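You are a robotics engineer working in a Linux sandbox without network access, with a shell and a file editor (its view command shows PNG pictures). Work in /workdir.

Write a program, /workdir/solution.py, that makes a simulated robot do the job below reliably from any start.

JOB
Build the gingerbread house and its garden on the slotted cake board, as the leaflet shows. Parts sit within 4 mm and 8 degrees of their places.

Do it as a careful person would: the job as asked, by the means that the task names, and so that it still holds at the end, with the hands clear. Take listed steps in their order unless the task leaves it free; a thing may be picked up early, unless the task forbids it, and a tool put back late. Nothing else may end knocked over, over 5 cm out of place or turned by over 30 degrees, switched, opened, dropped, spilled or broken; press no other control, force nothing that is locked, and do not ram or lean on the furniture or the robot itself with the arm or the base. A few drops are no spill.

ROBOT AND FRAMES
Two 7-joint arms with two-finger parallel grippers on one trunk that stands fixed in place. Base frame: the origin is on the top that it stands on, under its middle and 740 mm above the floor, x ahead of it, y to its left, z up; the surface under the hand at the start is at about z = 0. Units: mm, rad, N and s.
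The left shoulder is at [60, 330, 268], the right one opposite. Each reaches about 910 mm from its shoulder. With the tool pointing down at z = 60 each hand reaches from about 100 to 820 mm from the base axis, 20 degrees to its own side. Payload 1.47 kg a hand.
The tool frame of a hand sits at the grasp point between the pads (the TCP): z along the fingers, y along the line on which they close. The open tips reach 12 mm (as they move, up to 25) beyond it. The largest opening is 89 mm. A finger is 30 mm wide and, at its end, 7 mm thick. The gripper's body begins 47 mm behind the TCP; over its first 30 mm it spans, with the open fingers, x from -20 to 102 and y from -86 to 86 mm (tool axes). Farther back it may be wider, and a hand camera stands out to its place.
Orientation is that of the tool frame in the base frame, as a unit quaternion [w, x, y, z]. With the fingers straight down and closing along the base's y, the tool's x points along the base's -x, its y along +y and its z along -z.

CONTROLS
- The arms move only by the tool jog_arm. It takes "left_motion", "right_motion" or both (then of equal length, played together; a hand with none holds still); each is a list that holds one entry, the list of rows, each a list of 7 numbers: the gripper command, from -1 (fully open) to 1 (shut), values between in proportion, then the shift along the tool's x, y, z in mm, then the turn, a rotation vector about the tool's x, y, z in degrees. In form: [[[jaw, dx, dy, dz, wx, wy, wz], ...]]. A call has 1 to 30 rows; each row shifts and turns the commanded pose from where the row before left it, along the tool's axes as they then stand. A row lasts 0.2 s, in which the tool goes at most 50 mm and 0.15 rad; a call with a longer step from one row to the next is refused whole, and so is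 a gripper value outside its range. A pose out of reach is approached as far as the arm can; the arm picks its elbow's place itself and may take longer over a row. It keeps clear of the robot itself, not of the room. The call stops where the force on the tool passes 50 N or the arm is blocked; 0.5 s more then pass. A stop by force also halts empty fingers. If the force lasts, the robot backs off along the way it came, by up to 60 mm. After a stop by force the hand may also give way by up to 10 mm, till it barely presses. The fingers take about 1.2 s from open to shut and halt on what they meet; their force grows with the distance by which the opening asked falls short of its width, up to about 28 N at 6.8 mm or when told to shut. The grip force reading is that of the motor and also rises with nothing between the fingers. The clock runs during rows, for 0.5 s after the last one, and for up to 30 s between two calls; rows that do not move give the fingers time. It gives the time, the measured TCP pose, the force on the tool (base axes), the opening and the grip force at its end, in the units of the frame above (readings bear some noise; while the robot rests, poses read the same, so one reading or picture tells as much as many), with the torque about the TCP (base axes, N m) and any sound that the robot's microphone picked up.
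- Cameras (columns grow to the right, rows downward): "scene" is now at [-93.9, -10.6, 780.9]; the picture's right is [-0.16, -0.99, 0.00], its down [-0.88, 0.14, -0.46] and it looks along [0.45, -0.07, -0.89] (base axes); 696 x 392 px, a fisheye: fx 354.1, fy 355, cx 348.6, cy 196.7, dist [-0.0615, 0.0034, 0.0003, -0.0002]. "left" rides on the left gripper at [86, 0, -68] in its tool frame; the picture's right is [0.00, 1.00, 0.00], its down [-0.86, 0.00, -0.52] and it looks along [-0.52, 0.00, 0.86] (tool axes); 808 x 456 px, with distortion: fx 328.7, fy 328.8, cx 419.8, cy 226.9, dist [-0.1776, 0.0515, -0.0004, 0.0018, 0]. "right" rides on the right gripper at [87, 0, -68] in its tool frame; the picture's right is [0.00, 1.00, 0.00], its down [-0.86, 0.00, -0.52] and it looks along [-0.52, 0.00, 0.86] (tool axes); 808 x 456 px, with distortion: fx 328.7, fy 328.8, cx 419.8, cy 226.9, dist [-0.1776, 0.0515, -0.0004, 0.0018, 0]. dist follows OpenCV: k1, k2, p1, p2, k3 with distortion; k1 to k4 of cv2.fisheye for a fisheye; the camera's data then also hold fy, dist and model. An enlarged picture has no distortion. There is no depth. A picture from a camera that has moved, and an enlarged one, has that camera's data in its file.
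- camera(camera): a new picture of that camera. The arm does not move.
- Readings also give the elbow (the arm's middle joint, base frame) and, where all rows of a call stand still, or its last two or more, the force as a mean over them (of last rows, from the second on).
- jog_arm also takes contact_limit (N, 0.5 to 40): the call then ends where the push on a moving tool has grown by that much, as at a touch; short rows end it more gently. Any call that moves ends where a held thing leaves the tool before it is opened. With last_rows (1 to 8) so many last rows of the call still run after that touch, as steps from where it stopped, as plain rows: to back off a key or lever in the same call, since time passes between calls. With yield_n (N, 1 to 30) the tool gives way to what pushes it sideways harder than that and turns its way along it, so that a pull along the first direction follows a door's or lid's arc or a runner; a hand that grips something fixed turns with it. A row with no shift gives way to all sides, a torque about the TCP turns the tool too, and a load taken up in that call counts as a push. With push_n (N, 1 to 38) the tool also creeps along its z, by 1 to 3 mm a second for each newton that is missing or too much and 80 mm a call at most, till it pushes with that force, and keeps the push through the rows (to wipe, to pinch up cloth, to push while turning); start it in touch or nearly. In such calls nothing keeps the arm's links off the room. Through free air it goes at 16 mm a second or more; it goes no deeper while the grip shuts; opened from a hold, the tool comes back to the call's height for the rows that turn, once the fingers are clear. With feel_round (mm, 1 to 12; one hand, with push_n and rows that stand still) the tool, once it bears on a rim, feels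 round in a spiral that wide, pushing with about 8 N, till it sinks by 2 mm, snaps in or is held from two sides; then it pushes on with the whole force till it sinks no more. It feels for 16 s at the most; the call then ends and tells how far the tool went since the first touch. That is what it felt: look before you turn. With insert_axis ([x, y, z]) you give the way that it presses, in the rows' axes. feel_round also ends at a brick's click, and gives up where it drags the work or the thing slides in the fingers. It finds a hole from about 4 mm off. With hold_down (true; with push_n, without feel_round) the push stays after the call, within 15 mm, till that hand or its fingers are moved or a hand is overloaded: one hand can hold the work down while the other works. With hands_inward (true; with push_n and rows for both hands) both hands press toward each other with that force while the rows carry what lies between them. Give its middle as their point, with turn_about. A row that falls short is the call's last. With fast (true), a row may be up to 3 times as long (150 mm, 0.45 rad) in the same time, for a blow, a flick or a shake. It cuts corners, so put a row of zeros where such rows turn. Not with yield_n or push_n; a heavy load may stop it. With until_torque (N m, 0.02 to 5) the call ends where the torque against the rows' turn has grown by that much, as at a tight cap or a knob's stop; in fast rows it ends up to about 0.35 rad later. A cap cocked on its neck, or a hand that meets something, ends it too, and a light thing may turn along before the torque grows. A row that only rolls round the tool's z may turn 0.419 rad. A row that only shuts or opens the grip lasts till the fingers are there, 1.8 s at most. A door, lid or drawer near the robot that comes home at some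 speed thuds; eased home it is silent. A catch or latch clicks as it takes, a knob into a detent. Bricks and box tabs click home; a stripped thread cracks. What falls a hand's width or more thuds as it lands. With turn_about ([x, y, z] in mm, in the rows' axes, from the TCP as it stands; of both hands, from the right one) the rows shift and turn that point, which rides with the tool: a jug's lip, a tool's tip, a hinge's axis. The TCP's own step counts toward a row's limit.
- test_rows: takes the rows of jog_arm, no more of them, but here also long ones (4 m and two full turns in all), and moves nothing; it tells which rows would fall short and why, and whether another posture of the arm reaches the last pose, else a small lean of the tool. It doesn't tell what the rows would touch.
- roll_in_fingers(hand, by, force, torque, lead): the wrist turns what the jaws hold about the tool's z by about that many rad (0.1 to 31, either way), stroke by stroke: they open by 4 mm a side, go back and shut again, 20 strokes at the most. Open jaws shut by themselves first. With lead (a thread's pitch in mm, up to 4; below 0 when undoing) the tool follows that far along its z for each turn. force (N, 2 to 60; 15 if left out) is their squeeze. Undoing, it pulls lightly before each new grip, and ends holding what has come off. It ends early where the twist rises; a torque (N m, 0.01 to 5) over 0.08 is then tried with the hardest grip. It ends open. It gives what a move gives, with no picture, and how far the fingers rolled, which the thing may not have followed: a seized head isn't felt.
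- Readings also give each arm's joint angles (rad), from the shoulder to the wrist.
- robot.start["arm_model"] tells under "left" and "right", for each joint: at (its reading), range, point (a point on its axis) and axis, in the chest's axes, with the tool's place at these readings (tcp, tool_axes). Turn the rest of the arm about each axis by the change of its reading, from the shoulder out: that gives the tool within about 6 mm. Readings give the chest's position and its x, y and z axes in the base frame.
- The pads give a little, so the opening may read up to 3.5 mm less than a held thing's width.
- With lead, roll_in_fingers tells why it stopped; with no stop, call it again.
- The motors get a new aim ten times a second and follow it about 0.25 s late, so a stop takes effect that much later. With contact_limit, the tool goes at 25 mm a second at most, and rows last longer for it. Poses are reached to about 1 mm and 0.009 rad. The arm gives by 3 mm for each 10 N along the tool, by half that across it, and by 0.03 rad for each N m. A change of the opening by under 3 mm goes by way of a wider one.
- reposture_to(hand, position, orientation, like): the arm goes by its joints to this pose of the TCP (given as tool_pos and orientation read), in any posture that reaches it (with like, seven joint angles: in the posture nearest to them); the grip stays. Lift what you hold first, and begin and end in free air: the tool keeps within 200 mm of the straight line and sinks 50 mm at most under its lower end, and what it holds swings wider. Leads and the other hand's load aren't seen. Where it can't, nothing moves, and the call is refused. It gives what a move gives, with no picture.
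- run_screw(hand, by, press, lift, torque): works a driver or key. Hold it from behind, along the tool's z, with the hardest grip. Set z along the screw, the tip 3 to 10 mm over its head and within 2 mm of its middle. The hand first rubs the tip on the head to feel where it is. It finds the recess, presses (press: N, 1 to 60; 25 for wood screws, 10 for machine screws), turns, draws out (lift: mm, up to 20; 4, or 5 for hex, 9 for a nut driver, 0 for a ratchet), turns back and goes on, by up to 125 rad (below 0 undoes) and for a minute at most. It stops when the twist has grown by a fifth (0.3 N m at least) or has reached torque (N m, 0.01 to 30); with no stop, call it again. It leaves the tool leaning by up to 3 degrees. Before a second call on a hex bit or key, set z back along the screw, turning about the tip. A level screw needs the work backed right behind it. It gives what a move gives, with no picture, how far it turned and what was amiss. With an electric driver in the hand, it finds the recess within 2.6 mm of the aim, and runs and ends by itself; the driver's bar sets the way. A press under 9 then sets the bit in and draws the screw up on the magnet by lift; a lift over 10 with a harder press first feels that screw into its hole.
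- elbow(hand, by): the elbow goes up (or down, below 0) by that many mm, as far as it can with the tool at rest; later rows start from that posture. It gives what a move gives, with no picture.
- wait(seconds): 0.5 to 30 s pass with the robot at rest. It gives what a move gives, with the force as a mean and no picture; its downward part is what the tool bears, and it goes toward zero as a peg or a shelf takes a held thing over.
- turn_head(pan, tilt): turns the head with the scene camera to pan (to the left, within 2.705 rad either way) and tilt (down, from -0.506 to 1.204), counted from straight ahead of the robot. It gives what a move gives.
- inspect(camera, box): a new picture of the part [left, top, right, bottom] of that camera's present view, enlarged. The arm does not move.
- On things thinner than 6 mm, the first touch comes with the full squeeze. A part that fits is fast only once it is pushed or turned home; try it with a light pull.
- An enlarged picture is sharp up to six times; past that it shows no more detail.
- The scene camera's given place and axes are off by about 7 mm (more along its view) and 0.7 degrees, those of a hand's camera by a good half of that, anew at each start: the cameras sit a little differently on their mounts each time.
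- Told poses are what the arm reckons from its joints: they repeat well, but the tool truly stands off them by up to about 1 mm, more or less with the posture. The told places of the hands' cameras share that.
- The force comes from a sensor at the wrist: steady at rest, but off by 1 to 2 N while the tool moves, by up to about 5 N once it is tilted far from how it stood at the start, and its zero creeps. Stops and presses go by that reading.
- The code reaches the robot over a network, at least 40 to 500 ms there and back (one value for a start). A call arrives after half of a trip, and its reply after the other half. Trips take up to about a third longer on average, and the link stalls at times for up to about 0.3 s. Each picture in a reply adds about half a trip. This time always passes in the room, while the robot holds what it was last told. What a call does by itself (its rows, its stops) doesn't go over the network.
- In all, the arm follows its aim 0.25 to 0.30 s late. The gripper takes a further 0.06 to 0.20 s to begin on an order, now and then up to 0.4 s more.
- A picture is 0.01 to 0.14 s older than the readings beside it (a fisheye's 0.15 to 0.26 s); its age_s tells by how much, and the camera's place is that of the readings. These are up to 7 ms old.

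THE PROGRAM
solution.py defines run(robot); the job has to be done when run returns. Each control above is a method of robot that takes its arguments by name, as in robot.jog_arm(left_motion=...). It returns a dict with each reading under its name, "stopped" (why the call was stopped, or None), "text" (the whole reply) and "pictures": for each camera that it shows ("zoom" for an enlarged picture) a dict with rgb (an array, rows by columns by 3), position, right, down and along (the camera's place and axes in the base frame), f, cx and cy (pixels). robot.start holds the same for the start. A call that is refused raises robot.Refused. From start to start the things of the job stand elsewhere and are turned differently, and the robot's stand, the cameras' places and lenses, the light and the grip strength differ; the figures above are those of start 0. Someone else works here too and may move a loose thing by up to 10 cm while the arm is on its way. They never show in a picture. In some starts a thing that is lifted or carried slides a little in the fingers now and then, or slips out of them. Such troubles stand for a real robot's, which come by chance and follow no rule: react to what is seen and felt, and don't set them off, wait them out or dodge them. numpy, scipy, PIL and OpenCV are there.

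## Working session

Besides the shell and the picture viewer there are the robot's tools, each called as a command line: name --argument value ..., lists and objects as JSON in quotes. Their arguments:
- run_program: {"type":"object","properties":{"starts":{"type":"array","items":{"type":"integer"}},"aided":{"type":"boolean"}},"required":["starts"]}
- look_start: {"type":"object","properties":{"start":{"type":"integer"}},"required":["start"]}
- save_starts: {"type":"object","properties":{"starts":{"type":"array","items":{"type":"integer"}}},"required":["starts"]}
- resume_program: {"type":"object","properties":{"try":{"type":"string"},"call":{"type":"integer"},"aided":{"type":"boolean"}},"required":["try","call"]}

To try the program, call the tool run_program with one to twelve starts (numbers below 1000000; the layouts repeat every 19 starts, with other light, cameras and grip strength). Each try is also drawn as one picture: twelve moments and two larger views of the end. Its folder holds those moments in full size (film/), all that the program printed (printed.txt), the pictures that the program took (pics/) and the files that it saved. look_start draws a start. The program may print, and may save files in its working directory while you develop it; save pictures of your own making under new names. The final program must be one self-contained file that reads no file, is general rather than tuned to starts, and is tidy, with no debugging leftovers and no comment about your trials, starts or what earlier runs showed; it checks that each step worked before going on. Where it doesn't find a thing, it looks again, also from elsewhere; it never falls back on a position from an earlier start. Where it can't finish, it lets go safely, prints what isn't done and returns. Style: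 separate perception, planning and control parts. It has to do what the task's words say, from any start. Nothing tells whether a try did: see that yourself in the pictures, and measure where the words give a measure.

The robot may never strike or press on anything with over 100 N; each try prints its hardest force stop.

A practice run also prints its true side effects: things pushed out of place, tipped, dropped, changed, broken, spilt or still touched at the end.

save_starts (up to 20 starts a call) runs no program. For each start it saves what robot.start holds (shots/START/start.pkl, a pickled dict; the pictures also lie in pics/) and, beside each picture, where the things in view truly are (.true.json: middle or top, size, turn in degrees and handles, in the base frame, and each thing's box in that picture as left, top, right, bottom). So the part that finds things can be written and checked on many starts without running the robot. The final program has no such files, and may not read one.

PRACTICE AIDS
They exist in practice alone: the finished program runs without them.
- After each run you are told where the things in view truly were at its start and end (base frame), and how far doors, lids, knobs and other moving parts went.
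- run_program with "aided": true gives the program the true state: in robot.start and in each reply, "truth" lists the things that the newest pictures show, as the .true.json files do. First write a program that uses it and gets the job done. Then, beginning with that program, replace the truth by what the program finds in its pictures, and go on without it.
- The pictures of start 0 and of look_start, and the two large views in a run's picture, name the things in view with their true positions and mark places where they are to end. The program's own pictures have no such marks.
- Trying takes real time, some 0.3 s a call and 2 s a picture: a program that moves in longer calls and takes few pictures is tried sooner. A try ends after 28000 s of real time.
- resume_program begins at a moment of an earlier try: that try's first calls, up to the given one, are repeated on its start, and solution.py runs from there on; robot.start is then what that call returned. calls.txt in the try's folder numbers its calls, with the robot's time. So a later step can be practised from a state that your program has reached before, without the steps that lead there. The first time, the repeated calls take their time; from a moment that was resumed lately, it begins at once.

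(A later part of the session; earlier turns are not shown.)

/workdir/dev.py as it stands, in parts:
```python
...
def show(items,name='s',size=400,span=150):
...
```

```bash
cd /workdir && cat src/a_geometry.py src/b_kit.py src/f_control.py
```

```text
import contextlib
import functools
import itertools
from collections import namedtuple

import cv2
import numpy as np
from scipy.ndimage import map_coordinates
from scipy.spatial import cKDTree
from scipy.spatial.transform import Rotation

# ============================================================================
# Geometry: poses are 4 x 4 matrices, lengths mm, angles degrees
# ============================================================================


def pose(xyz=(0, 0, 0), turn=(0, 0, 0)):
    """Pose from a place and a rotation vector."""
    T = np.eye(4)
    T[:3, :3] = Rotation.from_rotvec(np.asarray(turn, float), degrees=True).as_matrix()
    T[:3, 3] = xyz
    return T


def flat(x=0, y=0, z=0, yaw=0):
    """Pose that is turned about z only."""
    return pose((x, y, z), (0, 0, yaw))


def inverse(T):
    return np.linalg.inv(T)


def moved(T, shift):
    """T shifted along the base's axes."""
    return pose(shift) @ T


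def raised(T, height):
    return moved(T, (0, 0, height))


def apply(T, points):
    return np.asarray(points, float) @ T[:3, :3].T + T[:3, 3]


def turn_of(T):
    return Rotation.from_matrix(T[:3, :3]).as_rotvec(degrees=True)


def twist_of(T):
    """The six numbers that pose() makes T from."""
    return np.r_[T[:3, 3], turn_of(T)]


def apart(A, B):
    """The distance and the angle between two poses."""
    twist = twist_of(inverse(A) @ B)
    return np.linalg.norm(twist[:3]), np.linalg.norm(twist[3:])


def yaw_of(T):
    return np.degrees(np.arctan2(T[1, 0], T[0, 0]))


def wrap(angle, period=360.0):
    return (angle + period / 2) % period - period / 2


def unit(v):
    v = np.asarray(v, float)
    return v / (np.linalg.norm(v, axis=-1, keepdims=True) + 1e-12)


class Solid:
    """A closed polyhedron of one paint, with sample points along its edges."""

    def __init__(self, vertices, faces, paint, rounding=0.0, spacing=2.0):
        self.vertices = np.asarray(vertices, float)
        self.paint, self.rounding = paint, rounding
        areas = np.array([np.cross(self.vertices[f], np.roll(self.vertices[f], -1, 0)).sum(0) for f in faces])
        if sum(a @ self.vertices[f[0]] for a, f in zip(areas, faces)) < 0:
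            faces, areas = [f[::-1] for f in faces], -areas
        self.faces, self.normals = faces, unit(areas)
        self.offsets = np.array([n @ self.vertices[f[0]] for n, f in zip(self.normals, faces)])
        owner = {(a, b): k for k, f in enumerate(faces) for a, b in zip(f, f[1:] + f[:1])}
        samples = []
        for (a, b), k in owner.items():
            if a < b and self.normals[k] @ self.normals[owner[b, a]] < 0.9999:
                start, span = self.vertices[a], self.vertices[b] - self.vertices[a]
                count = max(1, int(np.linalg.norm(span) / spacing))
                samples += [(start + span * (i + 0.5) / count, unit(span), self.normals[k], self.normals[owner[b, a]])
                            for i in range(count)]
        self.points, self.tangents, self.side_a, self.side_b = np.array(samples).transpose(1, 0, 2)


def loft(loops, paint, closed=False, at=np.eye(4), **options):
    """Solid through loops of equally many points; closed joins the last to the first."""
    n, count = len(loops[0]), len(loops)
    faces = [[k * n + i, k * n + (i + 1) % n, (k + 1) % count * n + (i + 1) % n, (k + 1) % count * n + i]
             for k in range(count if closed else count - 1) for i in range(n)]
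    if not closed:
        faces += [list(range(n))[::-1], list(range((count - 1) * n, count * n))]
    return Solid(apply(at, np.vstack(loops)), faces, paint, **options)


def rectangle(length, width, z):
    return [(sx * length / 2, sy * width / 2, z) for sx, sy in ((1, 1), (-1, 1), (-1, -1), (1, -1))]


def circle(radius, z, count=24):
    return [(radius * np.cos(a), radius * np.sin(a), z) for a in np.arange(count) * 2 * np.pi / count]


def block(length, width, low, high, paint, **options):
    return loft([rectangle(length, width, low), rectangle(length, width, high)], paint, **options)


def lathe(profile, paint, **options):
    return loft([circle(radius, z) for radius, z in profile], paint, **options)


class Body:
    """Solids that move together, with their pose in the base frame."""

    def __init__(self, solids, at=np.eye(4), name=""):
        self.solids, self.pose, self.name = solids, at.copy(), name
        corners = np.vstack([solid.vertices for solid in solids])
        self.low, self.high = corners.min(0), corners.max(0)

    @property
    def middle(self):
        return apply(self.pose, (self.low + self.high) / 2)

    def box(self, margin=0.0):
        """The corners of the box around it."""
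        return apply(self.pose, list(itertools.product(*zip(self.low - margin, self.high + margin))))

    def covers(self, places):
        """Whether places lie within its outline, as seen from above."""
        return (np.abs(apply(inverse(self.pose), places)[..., :2]) < self.high[:2]).all(-1)

    def points(self):
        """Points along all its edges."""
        return apply(self.pose, np.vstack([solid.points for solid in self.solids]))

    def at(self, T):
        return Body(self.solids, T, self.name)


# ============================================================================
# The kit: shapes of the board, the trays and the parts, and the leaflet's places
# ============================================================================

SIGNS = {"left": 1, "right": -1}
THICKNESS = 7.0
BOARD_TOP = 12.0
TRAY_TOP = 4.3
PITCH = 40.0
NOTCH = (64.3, 53.6)
KNOB_RADIUS, KNOB_TOP = 10.0, 21.0

GABLE = [(54.7, 0), (54.8, 39.9), (70.9, 48.1), (77.5, 55.6), (71.4, 60.8), NOTCH, (3.6, 104.5)]
HALF_OUTLINES = {
    "window gable": GABLE,
    "door gable": [(9.5, 52), (15, 39.5), (15, 0)] + GABLE,
    "side wall": [(42.4, 0), (42.4, 60.2)],
    "heart": [(10, 0), (11, 1.5), (11, 11.5), (6.4, 15.6), (15.9, 26.1), (19.5, 31.2), (19.8, 36.5), (18, 41.2),
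              (13.3, 44.3), (8, 45), (3.2, 42.8), (0, 39.2)],
    "door": [(12.3, 0), (13.4, 1.5), (13.4, 39), (7.8, 47.7)],
    "tree foot": [(15, 0), (15, 12), (27, 12), (15.5, 34), (22, 34), (11, 62), (6, 62), (3.9, 58.7), (3.9, 36)],
    "tree top": [(3.9, 24), (3.9, 3.3), (5.8, 0), (27, 0), (15.5, 22), (22, 22), (10, 50), (15, 50), (1.9, 77.8)],
    "fence": [(33.7, 0), (35, 1.5), (35, 29), (28, 36.8), (21, 28.8), (14, 36.8), (7, 28.8), (0, 36.8)],
}


def cookie(half):
    """An upright part from its right half: x across, y through it, z up from its foot."""
    outline = list(half) + [(-x, z) for x, z in half[::-1] if x > 0]
    return [loft([[(x, y, z) for x, z in outline] for y in (-THICKNESS / 2, THICKNESS / 2)], "brown", rounding=0.8,
                 spacing=1.5)]


SHAPES = {kind: cookie(half) for kind, half in HALF_OUTLINES.items()}
SHAPES["roof panel"] = [block(124, 82, 0, THICKNESS, "brown", rounding=0.8),
                        lathe([(KNOB_RADIUS, THICKNESS), (KNOB_RADIUS, 18), (8, KNOB_TOP)], "red")]
SHAPES["peppermint stick"] = [lathe([(5, -60), (6, -59), (6, 59), (5, 60)], "sugar", at=pose(turn=(0, 90, 0)))]
GUMDROPS = {paint + " gumdrop": paint for paint in ("red", "green", "yellow", "purple")}
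SHAPES.update({kind: [lathe([(9, 0), (8.5, 13), (6.3, 17.5), (3.3, 19.4), (0.5, 20)], paint, spacing=1.5)]
               for kind, paint in GUMDROPS.items()})

SLOTS = {"right tree": (flat(-15, -108, BOARD_TOP, 90), 38.8), "left tree": (flat(20, 108, BOARD_TOP, 90), 38.8),
         "heart": (flat(43, -70, BOARD_TOP, 90), 30.8), "door": (flat(26, 25, BOARD_TOP, 25), 35.8),
         "right fence": (flat(96, -94, BOARD_TOP, 90), 78.8), "left fence": (flat(96, 94, BOARD_TOP, 90), 78.8)}
RINGS = {"red": flat(63, -26, BOARD_TOP), "green": flat(63, 26, BOARD_TOP),
         "yellow": flat(98, -26, BOARD_TOP), "purple": flat(98, 26, BOARD_TOP)}
HOUSE = flat(-50, 0, BOARD_TOP)


def board_shape():
    """The board; its x points from the house to the garden's gate."""
    def frame(length, width, height, at):
        loops = [rectangle(length - 2 * inset, width - 2 * inset, z)
                 for inset, z in ((0, 0), (0, height), (1.2, height), (4, height - 1.4), (4, 0))]
        return loft(loops, "white", closed=True, at=at, spacing=3)

    floor = [rectangle(85.4, 95.4, 0), rectangle(85.4, 95.4, 9.5), rectangle(82.4, 92.4, 11)]
    ring = [circle(radius, z) for radius, z in ((12.55, 0), (12.55, 5.3), (11.5, 5.3), (9.63, 4.15), (9.63, 0))]
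    return ([block(230, 280, 0, BOARD_TOP, "blue", rounding=2.5, spacing=4), frame(108.5, 118.8, 10.4, HOUSE),
             loft(floor, "white", at=HOUSE, spacing=3)]
            + [frame(length, 15.6, 9, at) for at, length in SLOTS.values()]
            + [loft(ring, "white", closed=True, at=at, spacing=9) for at in RINGS.values()])


# What each tray holds: kind, x, y and the length of the rails that it stands between.
TRAY_CONTENTS = {
    "right": [("window gable", -120, 0, 100), ("door gable", -75, 0, 100), ("side wall", -30, 56, 60),
              ("side wall", -30, -56, 60), ("roof panel", 71, 56, 0), ("roof panel", 71, -56, 0)],
    "left": [("heart", 15, 50, 32), ("door", 15, -50, 32), ("peppermint stick", 63, 0, 0),
             ("tree foot", -75, -50, 36), ("tree foot", -75, 50, 36), ("tree top", -120, -50, 52),
             ("tree top", -120, 50, 52), ("fence", -30, -54, 60), ("fence", -30, 54, 60)],
}


def tray_shape(side):
    def rounded(inset, z):
        corners = rectangle(300 - 32, 240 - 32, z)
        return [(x + (16 - inset) * np.cos(a), y + (16 - inset) * np.sin(a), z) for k, (x, y, _) in enumerate(corners)
                for a in (k + np.linspace(0, 1, 4)) * np.pi / 2]

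    solids = [loft([rounded(3, 0), rounded(0, 12), rounded(3, 12), rounded(6, TRAY_TOP)], "tray", spacing=4)]
    for kind, x, y, rail in TRAY_CONTENTS[side]:
        if rail:
            solids += [block(6, rail, TRAY_TOP, TRAY_TOP + 10, "wood", at=flat(x + dx, y)) for dx in (-7, 7)]
        elif kind == "peppermint stick":
            solids += [block(22, 8, TRAY_TOP, TRAY_TOP + 8, "wood", at=flat(x, y + dy)) for dy in (-40, 40)]
    return solids


def place_on_tray(kind, x, y):
    if kind == "roof panel":
        return flat(x, y, TRAY_TOP)
    return flat(x, y, 17 if kind == "peppermint stick" else TRAY_TOP, 90)


def leaflet_shape():
    """The leaflet on its stand; it faces along x."""
    sheet = pose((92, 0, 0), (0, -25, 0))
    return ([block(185, 424, 0, 4, "paper", spacing=10)]
            + [block(4, 424, z, z + 30, "paper", at=sheet, spacing=10) for z in range(0, 300, 30)])


def fingertip_reach(opening):
    """How far the fingertips stand beyond the TCP; the fingers swing on links."""
    return np.sqrt(53.5 ** 2 - (opening / 2 - 10) ** 2) - 28.9


@functools.lru_cache(maxsize=None)
def gripper_shape(opening):
    """The hand, in its tool frame."""
    tip, pad = fingertip_reach(opening), opening / 2
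    solids = [block(60, 104, -150, -47, "shell", at=flat(2)), block(25, 32, -118, -82, "black", at=flat(-42.5)),
              block(34, 25, -98, -66, "black", at=flat(90))]
    for side in (1, -1):
        def section(inner, outer, z, half_width=15.0):
            return [(x, side * (pad + y), z) for x, y in ((half_width, inner), (-half_width, inner),
                                                          (-half_width, outer), (half_width, outer))]
        solids += [loft([section(0, 7, tip, 13), section(0, 7, tip - 2), section(0, 7, tip - 40)], "black"),
                   loft([section(7, 12, tip - 14), section(7, 12, tip - 40)], "black"),
                   loft([section(0, 12, tip - 40), section(0, 32, tip - 60), section(10, 46, tip - 70)], "black")]
    return solids


# ============================================================================
# Control: the two arms
# ============================================================================

FULL_OPENING = 88.9


class Arm:
    """One arm. It keeps the pose that it was last told (aim), the newest readings, and its load's pose in the hand."""

    def __init__(self, robot, side, readings):
        self.robot, self.side, self.readings = robot, side, readings
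        self.aim, self.asked = self.tool, FULL_OPENING
        self.load, self.in_hand = None, None

    @property
    def tool(self):
        w, x, y, z = self.readings[self.side + "_orientation"]
        return pose(self.readings[self.side + "_tool_pos"], Rotation.from_quat([x, y, z, w]).as_rotvec(degrees=True))

    @property
    def opening(self):
        return self.readings[self.side + "_width"]

    @property
    def force(self):
        return np.array(self.readings[self.side + "_contact_force"], float)

    @property
    def squeeze(self):
        return self.readings[self.side + "_grip_force"]

    @property
    def holds(self):
        return self.load is not None and self.squeeze > 0.8

    def path(self, goals, step=45.0, swing=8.0):
        return [T for start, goal in zip([self.aim] + goals, goals) if max(apart(start, goal)) > 0.01
                for T in tool_path(start, goal, self.side, step, swing)]

    def follow(self, path, **options):
        """Goes through the poses, one a row. Gives the reason if it was stopped."""
        jaw = float(np.clip(1 - 2 * self.asked / FULL_OPENING, -1, 1))
        rows = [[jaw] + twist_of(inverse(a) @ b).tolist() for a, b in zip([self.aim] + path, path)]
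        stopped = None
        for first in range(0, len(rows), 30):
            self.readings.update(self.robot.jog_arm(**{self.side + "_motion": [rows[first:first + 30]]}, **options))
            stopped = self.readings["stopped"]
            self.aim = self.tool if stopped else path[:first + 30][-1]
            if stopped:
                break
        self.miss = self.tool[:3, 3] - self.aim[:3, 3]  # DEV
        if np.linalg.norm(self.force) < 3:  # the arm's own aim drifts from the sum of the rows
            self.aim = moved(self.aim, 0.3 * (self.tool - self.aim)[:3, 3])
        if self.load:
            self.load.pose = self.aim @ self.in_hand
        if stopped and "left the tool" in stopped:
            self.load = None
        return stopped

    def move(self, *goals, step=45.0, swing=8.0, **options):
        return self.follow(self.path(list(goals), step, swing), **options)

    def unwind(self):
        """Rolls the hand a little toward the middle of the wrist's range."""
        roll = SIGNS[self.side] * np.clip(np.degrees(self.readings[self.side + "_joint angles"][6]), -44, 44)
        self.follow([self.aim @ flat(yaw=roll * k / 2) for k in (1, 2)])

    def lift_elbow(self):
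        """The elbow creeps sideways and down as the arm works."""
        if abs(self.readings[self.side + "_joint angles"][2]) > 0.8:
            before = self.readings[self.side + "_joint angles"], self.readings[self.side + "_elbow"], self.tool  # DEV
            self.readings.update(self.robot.elbow(hand=self.side, by=150))
            note("elbow", before[:2], self.readings[self.side + "_joint angles"], self.readings[self.side + "_elbow"], apart(before[2], self.tool), self.readings["stopped"])  # DEV

    def open_to(self, width):
        self.asked = width
        self.follow([self.aim])

    def close_to(self, width):
        self.open_to(width)
        self.readings.update(self.robot.wait(seconds=0.5))
```

```bash
cd /workdir && cat src/e_plan.py src/z_dev.py dev.py build.py
```

```text
# ============================================================================
# Planning: the order of work, grips and routes
# ============================================================================

POINTING_DOWN = pose(turn=(0, 180, 0))
HAND_CAMERA, HAND_SIGHT = np.array([86.5, 0, -68]), np.array([-0.5165, 0, 0.8563])
SHOULDER = np.array([60.0, 330.0, 268.0])
UPPER_ARM, FOREARM = 297.7, 351.2

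# A step: the kind of part, its seat on the board, the heights over the seat at which it
# starts to meet something, and the hand that is meant to do it.
Step = namedtuple("Step", "kind seat entry side")
# How a kind is held: the height of the fingertips on it, its width there, by how much less the fingers are set.
Hold = namedtuple("Hold", "height width squeeze")
# A way to do a step: grip is the tool's pose on the part, which counts as turned where it waits and at its seat.
Plan = namedtuple("Plan", "side grip opening pick_turn seat_turn cost")


def roof_seat(sign):
    slope = np.radians(PITCH)
    return HOUSE @ pose((0, sign * (NOTCH[0] - 41 * np.cos(slope)), NOTCH[1] + 41 * np.sin(slope)), (-sign * PITCH, 0, 0))


TREES, TREE_TOP = [SLOTS["right tree"][0], SLOTS["left tree"][0]], flat(0, 0, 12, 90)
STEPS = [Step("window gable", HOUSE @ flat(-46.5, 0, 0, 90), 10.3, "right"),
         Step("door gable", HOUSE @ flat(46.5, 0, 0, 90), 10.3, "right"),
         *[Step("side wall", HOUSE @ flat(0, y), 10.3, "right") for y in (-51.5, 51.5)],
         *[Step(kind, SLOTS[kind][0], 9, "left") for kind in ("heart", "door")],
         *[Step("roof panel", roof_seat(sign), 4, "right") for sign in (1, -1)],
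         Step("peppermint stick", HOUSE @ flat(0, 0, 114.5), 3, "left"),
         *[Step("tree foot", seat, 9, "left") for seat in TREES],
         *[Step("tree top", seat @ TREE_TOP, 50, "left") for seat in TREES],
         *[Step("fence", SLOTS[name][0], 9, "left") for name in ("right fence", "left fence")],
         *[Step(kind, RINGS[paint], 5.3, "left") for kind, paint in GUMDROPS.items()]]

# Fingers that are set under 6 mm may squeeze with their full force, which the small parts do not bear.
HOLDS = {"window gable": Hold(68, 7, 1.2), "door gable": Hold(68, 7, 1.2), "side wall": Hold(32, 7, 1.1),
         "heart": Hold(23, 7, 0.9), "door": Hold(28, 7, 0.8), "tree foot": Hold(34, 7, 0.9),
         "tree top": Hold(55, 7, 0.9), "fence": Hold(17, 7, 0.9), "roof panel": Hold(9.5, 20, 2.8),
         "peppermint stick": Hold(-3, 12, 2.0), **{kind: Hold(5, 17.5, 2.7) for kind in GUMDROPS}}
RELEASE_GAP = 9.0
HOVER, DROP = 26.0, 0.5
HEADROOM = 30.0  # under a carried part, which may slide down in the fingers


def part_for(scene, step):
    """The part that is set aside for a step; at first the nearest free one of its kind is chosen."""
    parts = [part for part in scene.parts if part.name == step.kind and (part.step is None or part.step is step)]
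    if not parts:
        return None
    part = min(parts, key=lambda part: (part.step is None, apart(part.pose, scene.board.pose @ step.seat)[0]))
    part.step = step
    return part


def seat_of(scene, step):
    """The body that a step's part is set on, and its pose on that."""
    if step.kind != "tree top":
        return scene.board, step.seat
    feet = [part for part in scene.parts if part.name == "tree foot"]
    return min(feet, key=lambda foot: apart(foot.pose, scene.board.pose @ step.seat)[0]), TREE_TOP


def overlap(part):
    """How far the fingers reach down over a part."""
    return part.high[2] - HOLDS[part.name].height


def tool_pose(xyz, yaw, pitch=0.0):
    """Tool pose with the fingers down; at yaw 180 the hand's camera is on the side away from the robot."""
    return flat(*xyz, yaw) @ POINTING_DOWN @ pose(turn=(0, pitch, 0))


def viewpoint(target, distance, yaw, elevation):
    """Tool pose whose camera looks down at a target."""
    T = tool_pose((0, 0, 0), yaw, elevation - 58.9)
    return moved(T, np.asarray(target) - apply(T, HAND_CAMERA + distance * HAND_SIGHT))


def easy_yaw(T, side):
    """The yaw at which the wrist is in the middle of its range: the camera faces away from the shoulder."""
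    return np.degrees(np.arctan2(T[1, 3] - SIGNS[side] * SHOULDER[1], T[0, 3] - SHOULDER[0])) + 180 * SIGNS[side]


def lean_and_yaw(T, side):
    """A tool pose's lean (rotation vector) and its yaw within the wrist's range."""
    axis = np.cross([0, 0, -1], T[:3, 2])
    lean = unit(axis) * np.degrees(np.arctan2(np.linalg.norm(axis), -T[2, 2]))
    middle = easy_yaw(T, side)
    return lean, middle + wrap(yaw_of(pose(turn=-lean) @ T @ POINTING_DOWN) - middle)


def tool_path(start, goal, side, step=45.0, swing=8.0):
    """Poses along a straight line, in steps of at most so many mm and degrees."""
    a, b = (np.hstack([T[:3, 3], *lean_and_yaw(T, side)]) for T in (start, goal))
    count = int(np.ceil(max(np.linalg.norm((b - a)[:3]) / step, np.linalg.norm((b - a)[3:]) / swing, 1)))
    return [pose(at[:3], at[3:6]) @ flat(yaw=at[6]) @ POINTING_DOWN for at in np.linspace(a, b, count + 1)[1:]]


def wrist_of(T, side):
    """The way from the shoulder to the wrist for a tool pose."""
    way = apply(T, (0, 0, -247)) - SHOULDER * (1, SIGNS[side], 1)
    return way - 76 * unit(way - (way @ T[:3, 2]) * T[:3, 2])


def stretch(T, side):
    return np.linalg.norm(wrist_of(T, side))


def leaflet_room(T, side, leaflet):
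    """The gap between the arm, with its elbow up, and the leaflet's upper edge."""
    if leaflet is None:
        return np.inf
    wrist = wrist_of(T, side)
    reach, ahead = np.linalg.norm(wrist), unit(wrist)
    up = unit((0, 0, 1) - ahead[2] * ahead)
    bend = np.arccos(np.clip((UPPER_ARM ** 2 + reach ** 2 - FOREARM ** 2) / (2 * UPPER_ARM * reach), -1, 1))
    arm_end, elbow = (UPPER_ARM * (np.cos(angle) * ahead + np.sin(angle) * up) for angle in (bend + 0.178, bend))
    line = np.vstack([np.linspace(0, arm_end, 10), np.linspace(elbow, wrist, 10)]) + SHOULDER * (1, SIGNS[side], 1)
    local = apply(inverse(leaflet.pose), line)
    return np.linalg.norm(local - np.clip(local, (-35, -212, 0), (-35, 212, leaflet.high[2])), axis=1).min() - 58


@functools.lru_cache(maxsize=None)
def hand_boxes(opening):
    """The hand's half on the side of the tool's +y, as the low and high corners of boxes."""
    tip, pad = fingertip_reach(opening), opening / 2
    finger = [[(-15, pad, -47), (15, pad + 7, tip)], [(-9, pad, -47), (9, pad + 13.5, tip - 11)],
              [(-15.5, pad, -47), (15.5, pad + 17, -11)]]
    links = [[(-half, 0, -70), (half, pad + y, z)] for half, y, z in ((9, 23, -17), (13, 30, -24), (13, 39, -30), (8, 50, -37))]
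    body = [[(-23, 0, -77), (28, 54, -46)], [(-31, 0, -110), (33, 54, -70)], [(-39, 0, -200), (39, 56, -105)]]
    back, camera = [(-56, 0, -124), (-30, 17, -81)], [(30, 0, -128), (108, 14, -65)]
    return np.array(finger + links + body + [back, camera])


def clearance(T, opening, points, heights=(0,)):
    """The least distance from some points to the hand, as that is raised to some heights."""
    local = apply(inverse(T), np.vstack([points - (0, 0, z) for z in heights]))
    local[:, 1] = np.abs(local[:, 1])
    low, high = hand_boxes(opening).transpose(1, 2, 0)[..., None]
    gaps = [np.maximum(np.maximum(a - x, x - b), 0) for a, b, x in zip(low, high, local.T)]
    return np.sqrt(sum(gap * gap for gap in gaps).min(initial=1e4))


def obstacles_near(scene, place, but):
    """The topmost points around a place: of the board, whose rims may come 3 mm nearer, and of the rest."""
    def topmost(points):
        points = points[np.argsort(-points[:, 2])]
        points = points[np.unique(points[:, :2] // 2.5, axis=0, return_index=True)[1]]
        reach = np.clip(45 + 1.5 * (points[:, 2] - place[2]), 45, 150)
        return points[np.linalg.norm(points[:, :2] - place[:2], axis=1) < reach]

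    return [topmost(scene.board.points() - (0, 0, 3)),
            topmost(np.vstack([body.points() for body in scene.bodies(but) if body is not scene.board]))]


def turns_of(kind):
    """The turns about its own z that leave a part the same."""
    return [flat(yaw=yaw) for yaw in range(0, 360, 15 if kind in GUMDROPS else 180)]


def grips_of(kind):
    """Tool poses on a part, each with a cost."""
    hold = HOLDS[kind]
    leans, shifts, spins, rise = range(-30, 31, 5), (0, -4, 4), (0,), 0
    if kind == "fence":
        shifts, rise = (0, -7, 7), 10
    elif kind in GUMDROPS:
        leans, shifts, rise = range(-20, 21, 5), (0, -4, 4, -7, 7), 9
    elif kind == "roof panel":
        leans, shifts, spins, rise = range(-20, 21, 5), (0,), (0, 45, -45), 13
    elif kind == "peppermint stick":
        leans, shifts = (0,), (0, -12, 12, -24, 24)
    for lean, shift, spin in itertools.product(leans, shifts, spins):
        tips = tool_pose((shift, 0, hold.height + rise * abs(np.sin(np.radians(lean)))), spin, lean)
        yield tips @ flat(z=-fingertip_reach(hold.width)), abs(lean) / 5 + abs(shift) / 2 + abs(spin) / 45


def posture_cost(T, side):
    """How awkward a tool pose is for an arm; infinite where it is out of range."""
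    reach, twist = stretch(raised(T, 50), side), abs(lean_and_yaw(T, side)[1] - easy_yaw(T, side))
    if reach > UPPER_ARM + FOREARM - 10 or twist > 140:
        return np.inf
    return max(reach - 595, 0) ** 2 / 150 + max(180 - reach, 0) / 10 + (twist / 100) ** 2


def best_turn(scene, at, kind, grip, side, opening, obstacles, limit):
    """The best of a part's turns for a hand that comes straight down on it, with its cost."""
    best = np.inf, None
    options = [(posture_cost(at @ turn @ grip, side), turn) for turn in turns_of(kind)]
    for cost, turn in sorted(options, key=lambda option: option[0]):
        T = at @ turn @ grip
        for (points, weight), (width, heights) in itertools.product(
                zip(obstacles, (0.6, 1.8)), ((HOLDS[kind].width, (1.5,)), (opening, (0, 12, 30)))):
            if cost < min(best[0], limit):
                room = clearance(T, width, points, heights)
                cost += weight * (max(8 / (room + 0.1) - 0.8, 0) + max(6 - room, 0))
        if cost < min(best[0], limit):
            cost += max(25 - leaflet_room(T, side, scene.leaflet), 0) ** 2 / 15
            best = min(best, (cost, turn), key=lambda option: option[0])
    return best


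def plan_step(scene, part, step, seat):
    """The cheapest way to take a part to its seat, or None."""
    kind, width = step.kind, HOLDS[step.kind].width
    at_pick, at_seat = (obstacles_near(scene, T[:3, 3], part) for T in (part.pose, seat))
    options = [(cost + 25 * (side != step.side), side, grip) for grip, cost in grips_of(kind) for side in SIGNS]
    best = Plan(None, None, None, None, None, np.inf)
    for cost, side, grip in sorted(options, key=lambda option: option[0]):
        if cost >= best.cost:
            break
        seat_cost, seat_turn = best_turn(scene, seat, kind, grip, side, width + RELEASE_GAP, at_seat, best.cost - cost)
        for opening, so_far in ((width + 18, cost + seat_cost), (width + 10, cost + seat_cost + 2)):
            if so_far < best.cost:
                pick_cost, turn = best_turn(scene, part.pose, kind, grip, side, opening, at_pick, best.cost - so_far)
                if so_far + pick_cost < best.cost:
                    best = Plan(side, grip, opening, turn, seat_turn, so_far + pick_cost)
    return best if best.side else None


def way_in(step, seat):
    """A part's poses from its hover down to its seat, closer together where it meets something."""
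    def down(T, high, low, entries):
        heights = [high]
        while heights[-1] > low:
            gap = min(abs(heights[-1] - entry) for entry in entries)
            heights.append(max(heights[-1] - np.clip(gap / 2 - 0.5, 1, 5), low))
        return [raised(T, z) for z in heights]

    if step.kind == "side wall":  # askew, it passes between the gables with room to spare
        return (down(seat @ flat(yaw=22), 60 + HOVER, 18, (0,)) + [seat @ flat(z=18, yaw=yaw) for yaw in range(18, 0, -3)]
                + down(seat, 18, DROP, (step.entry,)))
    if step.kind in GUMDROPS:  # the fingers stay over the ring
        return down(seat, step.entry + HOVER / 2, 1.8, (step.entry,))
    return down(seat, step.entry + HOVER, DROP, (step.entry, 25) if step.kind == "tree top" else (step.entry,))


def route(scene, start, goal, side, opening, load=None):
    """Waypoints up, over and down that keep the hand and its load clear of the things below."""
    corners = np.array([corner for box in hand_boxes(opening)
                        for corner in itertools.product(*np.linspace(*box, 3).T[:2], box[1:, 2])])
    outline = np.vstack([corners, corners * (1, -1, 1)])
    if load is not None:
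        outline = np.vstack([outline, apply(inverse(start), load.points()[::5])])
    things = np.vstack([body.points()[::3] for body in scene.bodies(load)])
    things_by_place = cKDTree(things[:, :2])
    path, levels = [start] + tool_path(start, goal, side, 15, 7), []
    for T in path:
        swept = apply(T, outline)
        pairs = cKDTree(swept[:, :2]).sparse_distance_matrix(things_by_place, 22, output_type="ndarray")
        depth = (things[pairs["j"], 2] - swept[pairs["i"], 2]).max(initial=-swept[:, 2].min())
        levels.append(T[2, 3] + max(depth + HEADROOM, 0))
    # The way is a string pulled taut over these levels.
    waypoints, k = [raised(start, levels[0] - start[2, 3])], 0
    while k < len(path) - 1:
        k = max(range(k + 1, len(path)), key=lambda j: (levels[j] - levels[k] + 1e-6 * (j - k) ** 2) / (j - k))
        waypoints.append(raised(path[k], levels[k] - path[k][2, 3]))
    return waypoints + [goal]


# ---- development only ----
import pickle, time as _time, traceback, os, glob, json
np.set_printoptions(precision=2, suppress=True, linewidth=250)
LOG = []
TAPE = None
REPLAY = None


def note(*a, loud=False):
    s = " ".join(f"{x:.2f}" if isinstance(x, (float, np.floating)) else str(x) for x in a)
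    LOG.append(s)
    if loud or REPLAY is True: print(s)


def STEPS_DONE(b): return sum(p.step is not None for p in b.scene.parts)


def slim(v):
    return dict(number=v.number, camera=v.camera, pose=v.pose.copy(), hands=[(round(2 * h.solids[1].vertices[0, 1]), h.pose) for h in v.hands])


SNAPS = []


def checkpoint(b, tag, views):
    sc = b.scene
    SNAPS.append(dict(tag=tag, line=len(LOG), calls=len(TAPE.tape), board=sc.board.pose.copy(), leaflet=sc.leaflet.pose.copy(), trays={k: t.pose.copy() for k, t in sc.trays.items()},
                      parts=[(p.name, p.pose.copy()) for p in sc.parts], views=[slim(v) for v in views], casts=dict(b.eyes.casts)))


def report(b, tag, part, before, views):
    t = ""
    same = [x for x in TAPE.truth.values() for x in x if x["name"].endswith(part.name)]
    if same:
        x = min(same, key=lambda x: np.linalg.norm(np.array(x["centre"]) - part.middle))
        t = f"truth-est {np.round(np.array(x['centre']) - part.middle, 1)} yaw {wrap(x['yaw'] - yaw_of(part.pose), 90):.1f} tilt {x['tilt']}"
    note(f"{tag}#{len(SNAPS)}", twist_of(inverse(before) @ part.pose), "agree", [(round(float(agreement([e])), 2), e.expected) for e in b.scene.last], t)
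    checkpoint(b, tag + " " + part.name, views)


class Tape:
    def __init__(s, robot, old=None, upto=0):
        s.robot, s.tape, s.shots, s.truth, s.old, s.upto = robot, [], 0, {}, old, upto
        if old:
            s.oldtape = pickle.load(open(old + "/tape.pkl", "rb"))["tape"]
            s.files = [f for f in sorted(glob.glob(old + "/pics/*.png"), key=lambda f: int(os.path.basename(f).split("_")[0])) if "/000_" not in f]
            s.start = s.load(s.oldtape[0][2], lambda c: old + f"/pics/000_{c}.png")
            s.Refused = getattr(robot, "Refused", ValueError)
        else:
            s.start, s.Refused = robot.start, robot.Refused
        s.keep("start", {}, s.start)

    def load(s, r, file):
        return dict(r, pictures={c: dict(p, rgb=cv2.imread(file(c))[:, :, ::-1].copy()) for c, p in r.get("pictures", {}).items()})

    def keep(s, name, kw, r):
        s.tape.append((name, kw, dict({k: v for k, v in r.items() if k != "pictures"}, pictures={c: {k: v for k, v in p.items() if k != "rgb"} for c, p in r.get("pictures", {}).items()})))
        if r.get("pictures") and r.get("truth") is not None:
            s.truth = {k: v for k, v in s.truth.items() if k > len(s.tape) - 3}
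            s.truth[len(s.tape)] = r["truth"]
        for l in r.get("text", "").split("\n"):
            if "heard" in l: note("HEARD", l, "call", len(s.tape) - 1)

    def __getattr__(s, name):
        def call(**kw):
            if s.old and len(s.tape) <= s.upto:
                if len(s.tape) >= len(s.oldtape): raise SystemExit("tape ended")
                n, _, r = s.oldtape[len(s.tape)]
                if n != name: raise SystemExit(f"tape differs at {len(s.tape)}: {n} vs {name}")
                r = s.load(r, lambda c: s.files[s.shots])
            else:
                r = getattr(s.robot, name)(**kw)
            s.shots += len(r.get("pictures", {}))
            s.keep(name, kw, r)
            return r
        return call


_run = run


def run(robot, old=None, upto=0):
    global TAPE
    TAPE = Tape(robot, old or RESUME[0], upto or RESUME[1])
    t = _time.process_time()
    try:
        _run(TAPE)
    except Exception:
        note(traceback.format_exc()[-900:], loud=True)
    finally:
        note("cpu", _time.process_time() - t, "calls", len(TAPE.tape), "shots", TAPE.shots)
        if robot is not None:
            open("log.txt", "w").write("\n".join(LOG) + "\n")
            pickle.dump(dict(tape=TAPE.tape, snaps=SNAPS), open("tape.pkl", "wb"))


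RESUME = (None, 0)
import glob
for f in sorted(glob.glob('/workdir/src/*.py')): exec(compile(open(f).read(),f,'exec'))
import pickle,tools,json,time
np.set_printoptions(precision=2,suppress=True,linewidth=200)
def overlay(view,bodies,name=None,paints=('white','blue','brown','red','sugar','tray','wood'),s=1,crop=None):
    dr=Drawing(view,bodies);im=cv2.resize(view.raw,None,fx=s,fy=s,interpolation=cv2.INTER_CUBIC)
    for b in bodies:
        for so,P,px,n in dr.outline(b):
            for p in px: cv2.circle(im,tuple(np.rint(((p+.5)*s-.5)*16).astype(int)),12,(255,0,255) if so.paint!='brown' else (0,255,255),-1,cv2.LINE_AA,4)
    if crop is not None: im=im[int(crop[1]*s):int(crop[3]*s),int(crop[0]*s):int(crop[2]*s)]
    if name: tools.save(name,im)
    return im
def sheet(ims,name,W=1600):
    rows=[];cur=[]
    for im in ims:
        if cur and sum(i.shape[1] for i in cur)+im.shape[1]>W: rows.append(cur);cur=[]
        cur.append(im)
    rows.append(cur);out=[]
    for r in rows:
        h=max(i.shape[0] for i in r);out.append(np.hstack([np.pad(i,((0,h-i.shape[0]),(0,0),(0,0))) for i in r]))
    W=max(o.shape[1] for o in out)
    tools.save(name,np.vstack([np.pad(o,((0,0),(0,W-o.shape[1]),(0,0))) for o in out]))
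def load_snap(run,k):
    run='runs/'+run if not run.startswith('runs/') else run
    d=pickle.load(open(run+'/tape.pkl','rb'));s=d['snaps'][k]
    files=[f for f in sorted(glob.glob(run+"/pics/*.png"),key=lambda f:int(os.path.basename(f).split("_")[0])) if "/000_" not in f]
    pics=[p for n,kw,r in d['tape'][1:] for p in r['pictures'].values()]
    sc=Scene();sc.board.pose=s['board'];sc.leaflet=Body(leaflet_shape(),s['leaflet']);sc.trays={k:Body(tray_shape(k),T) for k,T in s['trays'].items()}
    sc.parts=[Part(n,T) for n,T in s['parts']];vs=[]
    for w in s['views']:
        v=View(dict(pics[w['number']-1],rgb=cv2.imread(files[w['number']-1])[:,:,::-1]),w['camera']);v.pose=w['pose'];v.balance(s['casts'][v.camera])
        v.hands=[Body(gripper_shape(o),T) for o,T in w['hands']];vs.append(v)
    return sc,vs,s['tag']
def show(items,name='s',size=400,span=150):
    ims=[]
    for run,k,*rest in items:
        sc,vs,tag=load_snap(run,k);kind=tag.split(' ',1)[-1];c=[p for p in sc.parts if p.name==kind]
        for v in vs:
            if c:
                tools_=[v.pose@h.pose for h in v.hands];p=min(c,key=lambda p:min(np.linalg.norm(p.middle-T[:3,3]) for T in tools_))
                u=v.project(p.middle);r=min(span/2*v.scale(p.middle),230);s=size/2/r
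                im=overlay(v,sc.bodies(),s=s);im=np.pad(im,((size,size),(size,size),(0,0)));x,y=np.clip((u*s).astype(int)+size//2,0,np.array(im.shape[1::-1])-size);im=im[y:y+size,x:x+size].copy()
            else: im=overlay(v,sc.bodies(),s=800/v.size[0])
            cv2.putText(im,f'{run[4:]} {k} {v.camera}',(4,16),0,.5,(255,255,0),1);ims.append(im)
    sheet(ims,name,1610 if not c else 3*size+5)
import glob,sys
final='final' in sys.argv
out=''
for f in sorted(glob.glob('/workdir/src/*.py')):
    if final and 'z_dev' in f: continue
    out+=''.join(l for l in open(f) if not(final and l.rstrip().endswith('# DEV')))
for a in sys.argv[1:]:
    if '=' in a: out+=a+'\n'
open('/workdir/solution.py','w').write(out)
compile(out,'solution','exec')
```

```bash
cd /workdir && for s in 1 6 8 10; do echo "#### $s"; grep -n -B6 "RETRY" runs/022_start$s/log.txt | cut -c1-200; done
```

```text
#### 1
#### 6
92-plan left grip [-0.   0.  47.2  0.  -0.   0. ] open 25 cost 1.09
93-travel right [ 537.31 -257.6   301.77] -270.00 miss [-1.71  0.1   1.23] 0.29 stretch 484.84 elbow [108.0, -329.0, 561.9] None
94-travel left [525.21 355.04 108.5 ] 270.14 miss [ 0.29  0.86 -0.  ] 0.29 stretch 399.58 elbow [158.1, 326.9, 549.0] None
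95-pre#21 [-0.09 -0.9  -0.03  0.13 -0.02 -0.25] agree [(0.9, 42)] truth-est [ 0.7 -0.1  0.2] yaw 0.1 tilt 0
96-down None [ 0.1   0.46 -0.18] [-0.1  0.2  0.4]
97-pre#22 [ 0.26 -0.01  0.09  0.01  0.    0.01] agree [(0.57, 44)] truth-est [0.8 0.1 0.1] yaw 0.1 tilt 0
98:RETRY it is not where it was
#### 8
119-plan left grip [ -4.2    0.    51.84   0.   -10.     0.  ] open 25 cost 3.31
120-travel left [575.42 151.1  110.84] 90.12 miss [-0.12 -0.6  -0.44] 0.15 stretch 493.85 elbow [202.0, 228.0, 509.0] None
121-travel right [ 561.59 -261.49  301.77] -270.00 miss [0.71 0.39 0.63] 0.43 stretch 505.17 elbow [135.0, -315.8, 555.9] None
122-pre#27 [-0.9  -0.58  0.03 -0.05 -0.02  0.99] agree [(0.61, 82)] truth-est [-1.   0.6 -0.2] yaw -1.1 tilt 0
123-down None [-0.42  0.02 -0.66] [ 0.3 -0.1  0.5]
124-pre#28 [-0.24  1.05  0.04  0.01 -0.   -0.  ] agree [(0.49, 85)] truth-est [ 0.1  0.9 -0.2] yaw -1.1 tilt 0
125:RETRY it is not where it was
#### 10
112-plan left grip [ -4.2    0.    51.84   0.   -10.     0.  ] open 25 cost 3.19
113-travel left [575.28 200.8  110.84] 90.00 miss [-0.78  0.5  -1.34] 0.22 stretch 475.97 elbow [203.0, 266.0, 520.9] None
114-travel right [ 604.74 -195.77  301.77] -270.00 miss [-0.44  0.37  0.43] 0.23 stretch 545.45 elbow [176.9, -261.1, 532.9] None
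115-pre#26 [ 0.16 -0.04 -0.    0.14 -0.    1.01] agree [(0.82, 45)] truth-est [-0.4 -0.2 -0.1] yaw -1.0 tilt 0
116-down None [ 0.37 -0.76 -0.73] [-0.1 -0.3 -0.5]
117-pre#27 [-0.44  0.35  0.11  0.02  0.   -0.  ] agree [(0.54, 82)] truth-est [-0.1  0.3 -0.3] yaw -1.0 tilt 0
118:RETRY it is not where it was
--
250-plan left grip [ 2.11  0.   79.11  0.    5.    0.  ] open 25 cost 8.27
251-travel right [ 566.73 -329.2   301.77] -270.00 miss [0.37 1.8  0.03] 0.34 stretch 513.58 elbow [146.0, -323.0, 553.1] None
252-travel left [440.32 206.92 141.21] 89.94 miss [-0.12 -0.62 -0.71] 0.18 stretch 338.72 elbow [84.0, 355.0, 564.1] None
253-pre#60 [-0.34 -0.19 -0.   -0.11  0.07 -0.35] agree [(0.71, 118)] truth-est [-0.4  0.5 -0.2] yaw 0.4 tilt 0
254-down None [-0.38 -0.27  0.09] [-0.2  0.2  0.3]
255-pre#61 [ 0.14  0.29  0.05  0.01  0.01 -0.  ] agree [(0.56, 77)] truth-est [-0.2  0.3 -0.2] yaw 0.4 tilt 0
256:RETRY it is not where it was
--
378-placed#93 [-0.02 -0.36  0.87  0.73 -1.48 -0.  ] agree [(0.94, 32), (0.0, 0), (0.88, 32)] 
379-===== yellow gumdrop 727.70
380-plan left grip [ 4.27  0.   30.77  0.   10.    0.  ] open 35.50 cost 7.97
381-travel right [ 677.82 -245.19  301.77] -270.00 miss [-0.12  0.29 -0.37] 0.19 stretch 606.67 elbow [255.1, -289.1, 489.1] None
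382-travel left [636.55 414.98  80.78] 180.00 miss [-1.05 -0.18 -0.18] 0.12 stretch 467.49 elbow [241.9, 298.1, 501.0] None
383-pre#94 [ 0.07 -0.04  0.    0.    0.   -0.  ] agree [(0.28, 40)] 
384:RETRY it is not where it was
--
388-settle [ 561.64 -304.43] 0.25 0.43 from [ 561.1  -304.29]
389-gumdrop yellow gumdrop [634. 408.] 0.55 2.00
390-plan left grip [ 4.27  0.   30.77  0.   10.    0.  ] open 35.50 cost 8.01
391-travel right [ 677.82 -245.19  301.77] -270.00 miss [0.38 0.29 0.43] 0.19 stretch 606.67 elbow [256.0, -287.9, 487.8] None
392-travel left [633.9  412.73  80.78] 180.00 miss [-0.9  -0.33  0.52] 0.19 stretch 464.54 elbow [238.9, 295.9, 503.0] None
393-pre#96 [-2.67 -2.6  -0.01  0.   -0.    0.  ] agree [(0.28, 40)] 
394:RETRY it is not where it was
```

```bash
cd /workdir && python3 -c "
from dev import *
show([('022_start6',22),('022_start8',28),('022_start10',27),('022_start10',61),('022_start10',94),('022_start10',96)],size=500,span=70)
"; sed -n 394,420p runs/022_start10/log.txt | cut -c1-200
```

```text
RETRY it is not where it was
travel right [ 559.18 -324.65  328.05] -180.00 miss [ 0.02 -0.05  0.15] 0.37 stretch 438.47 elbow [56.8, -354.1, 565.1] None
travel left [559.18 275.35 328.05] 180.00 miss [-0.48  0.45 -0.35] 0.38 stretch 441.31 elbow [63.9, 356.9, 564.0] None
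settle [562.21 252.95] 0.19 0.65 from [564.43 252.89]
settle [ 560.74 -303.67] 0.20 0.51 from [ 561.64 -304.43]
gumdrop yellow gumdrop [634. 408.] 0.55 2.00
plan left grip [ 4.27  0.   30.77  0.   10.    0.  ] open 35.50 cost 8.01
travel right [ 677.82 -245.19  301.77] -270.00 miss [-0.12 -0.31 -0.27] 0.47 stretch 606.67 elbow [256.1, -287.0, 487.8] None
travel left [633.8  413.49  80.78] 165.00 miss [-0.4   0.21  0.22] 0.35 stretch 467.74 elbow [242.9, 296.0, 500.1] None
pre#98 [-1.44 -3.48 -0.    0.   -0.    0.  ] agree [(0.35, 40)] 
down None [-0.59 -0.28 -0.78] [0.  0.  0.1]
pre#99 [-0.03  0.27  0.01 -0.   -0.   -0.  ] agree [(0.46, 46)] 
grip 14.80 16.70 3.70 [0.2 0.1 0. ]
travel left [673.2  -47.39  60.68] 166.24 miss [ 1.7  -0.11  0.52] 0.17 stretch 604.82 elbow [261.1, 143.0, 382.9] None
fits 0.78 drift [-0.45  0.3  -0.27 -0.05  0.07  0.02] w 16.70 4.00
  guess 1.00 [679.82 -48.78  41.4 ] 166.37
held#100 [-1.05 -0.27  0.39 -0.05  1.36  0.01] agree [(1.0, 18), (0.42, 5), (0.0, 0)] 
lower STOPPED [ 1.53 -0.13  2.28] [-0.3  0.1 -0.1] w 16.70
push None [ 1.63 -0.23  2.28] [-1.8  1.1  2.6] w 16.70
fits 0.80 drift [-0.54  0.17 -0.27 -0.04  0.06  0.03] w 16.70 3.80
  guess 0.87 [677.14 -48.1   39.21] 166.37
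held#101 [ 0.33 -0.03  0.55 -0.03  1.75  0.  ] agree [(0.83, 18), (0.42, 5), (0.0, 0)] 
lower None [-0.31  0.22 -0.3 ] [-0.1  0.1  0. ] w 16.70
fits 0.74 drift [-0.54  0.13 -0.25 -0.07  0.04  0.01] w 16.70 4.00
  guess 1.00 [677.4  -48.49  23.4 ] 166.38
held#102 [ 0.1   0.2  -0.08  0.01 -0.15 -0.01] agree [(0.83, 10), (0.5, 6), (0.0, 0)] 
fits 0.78 drift [-0.5   0.26 -0.32 -0.03  0.05  0.01] w 26.50 0.00
```

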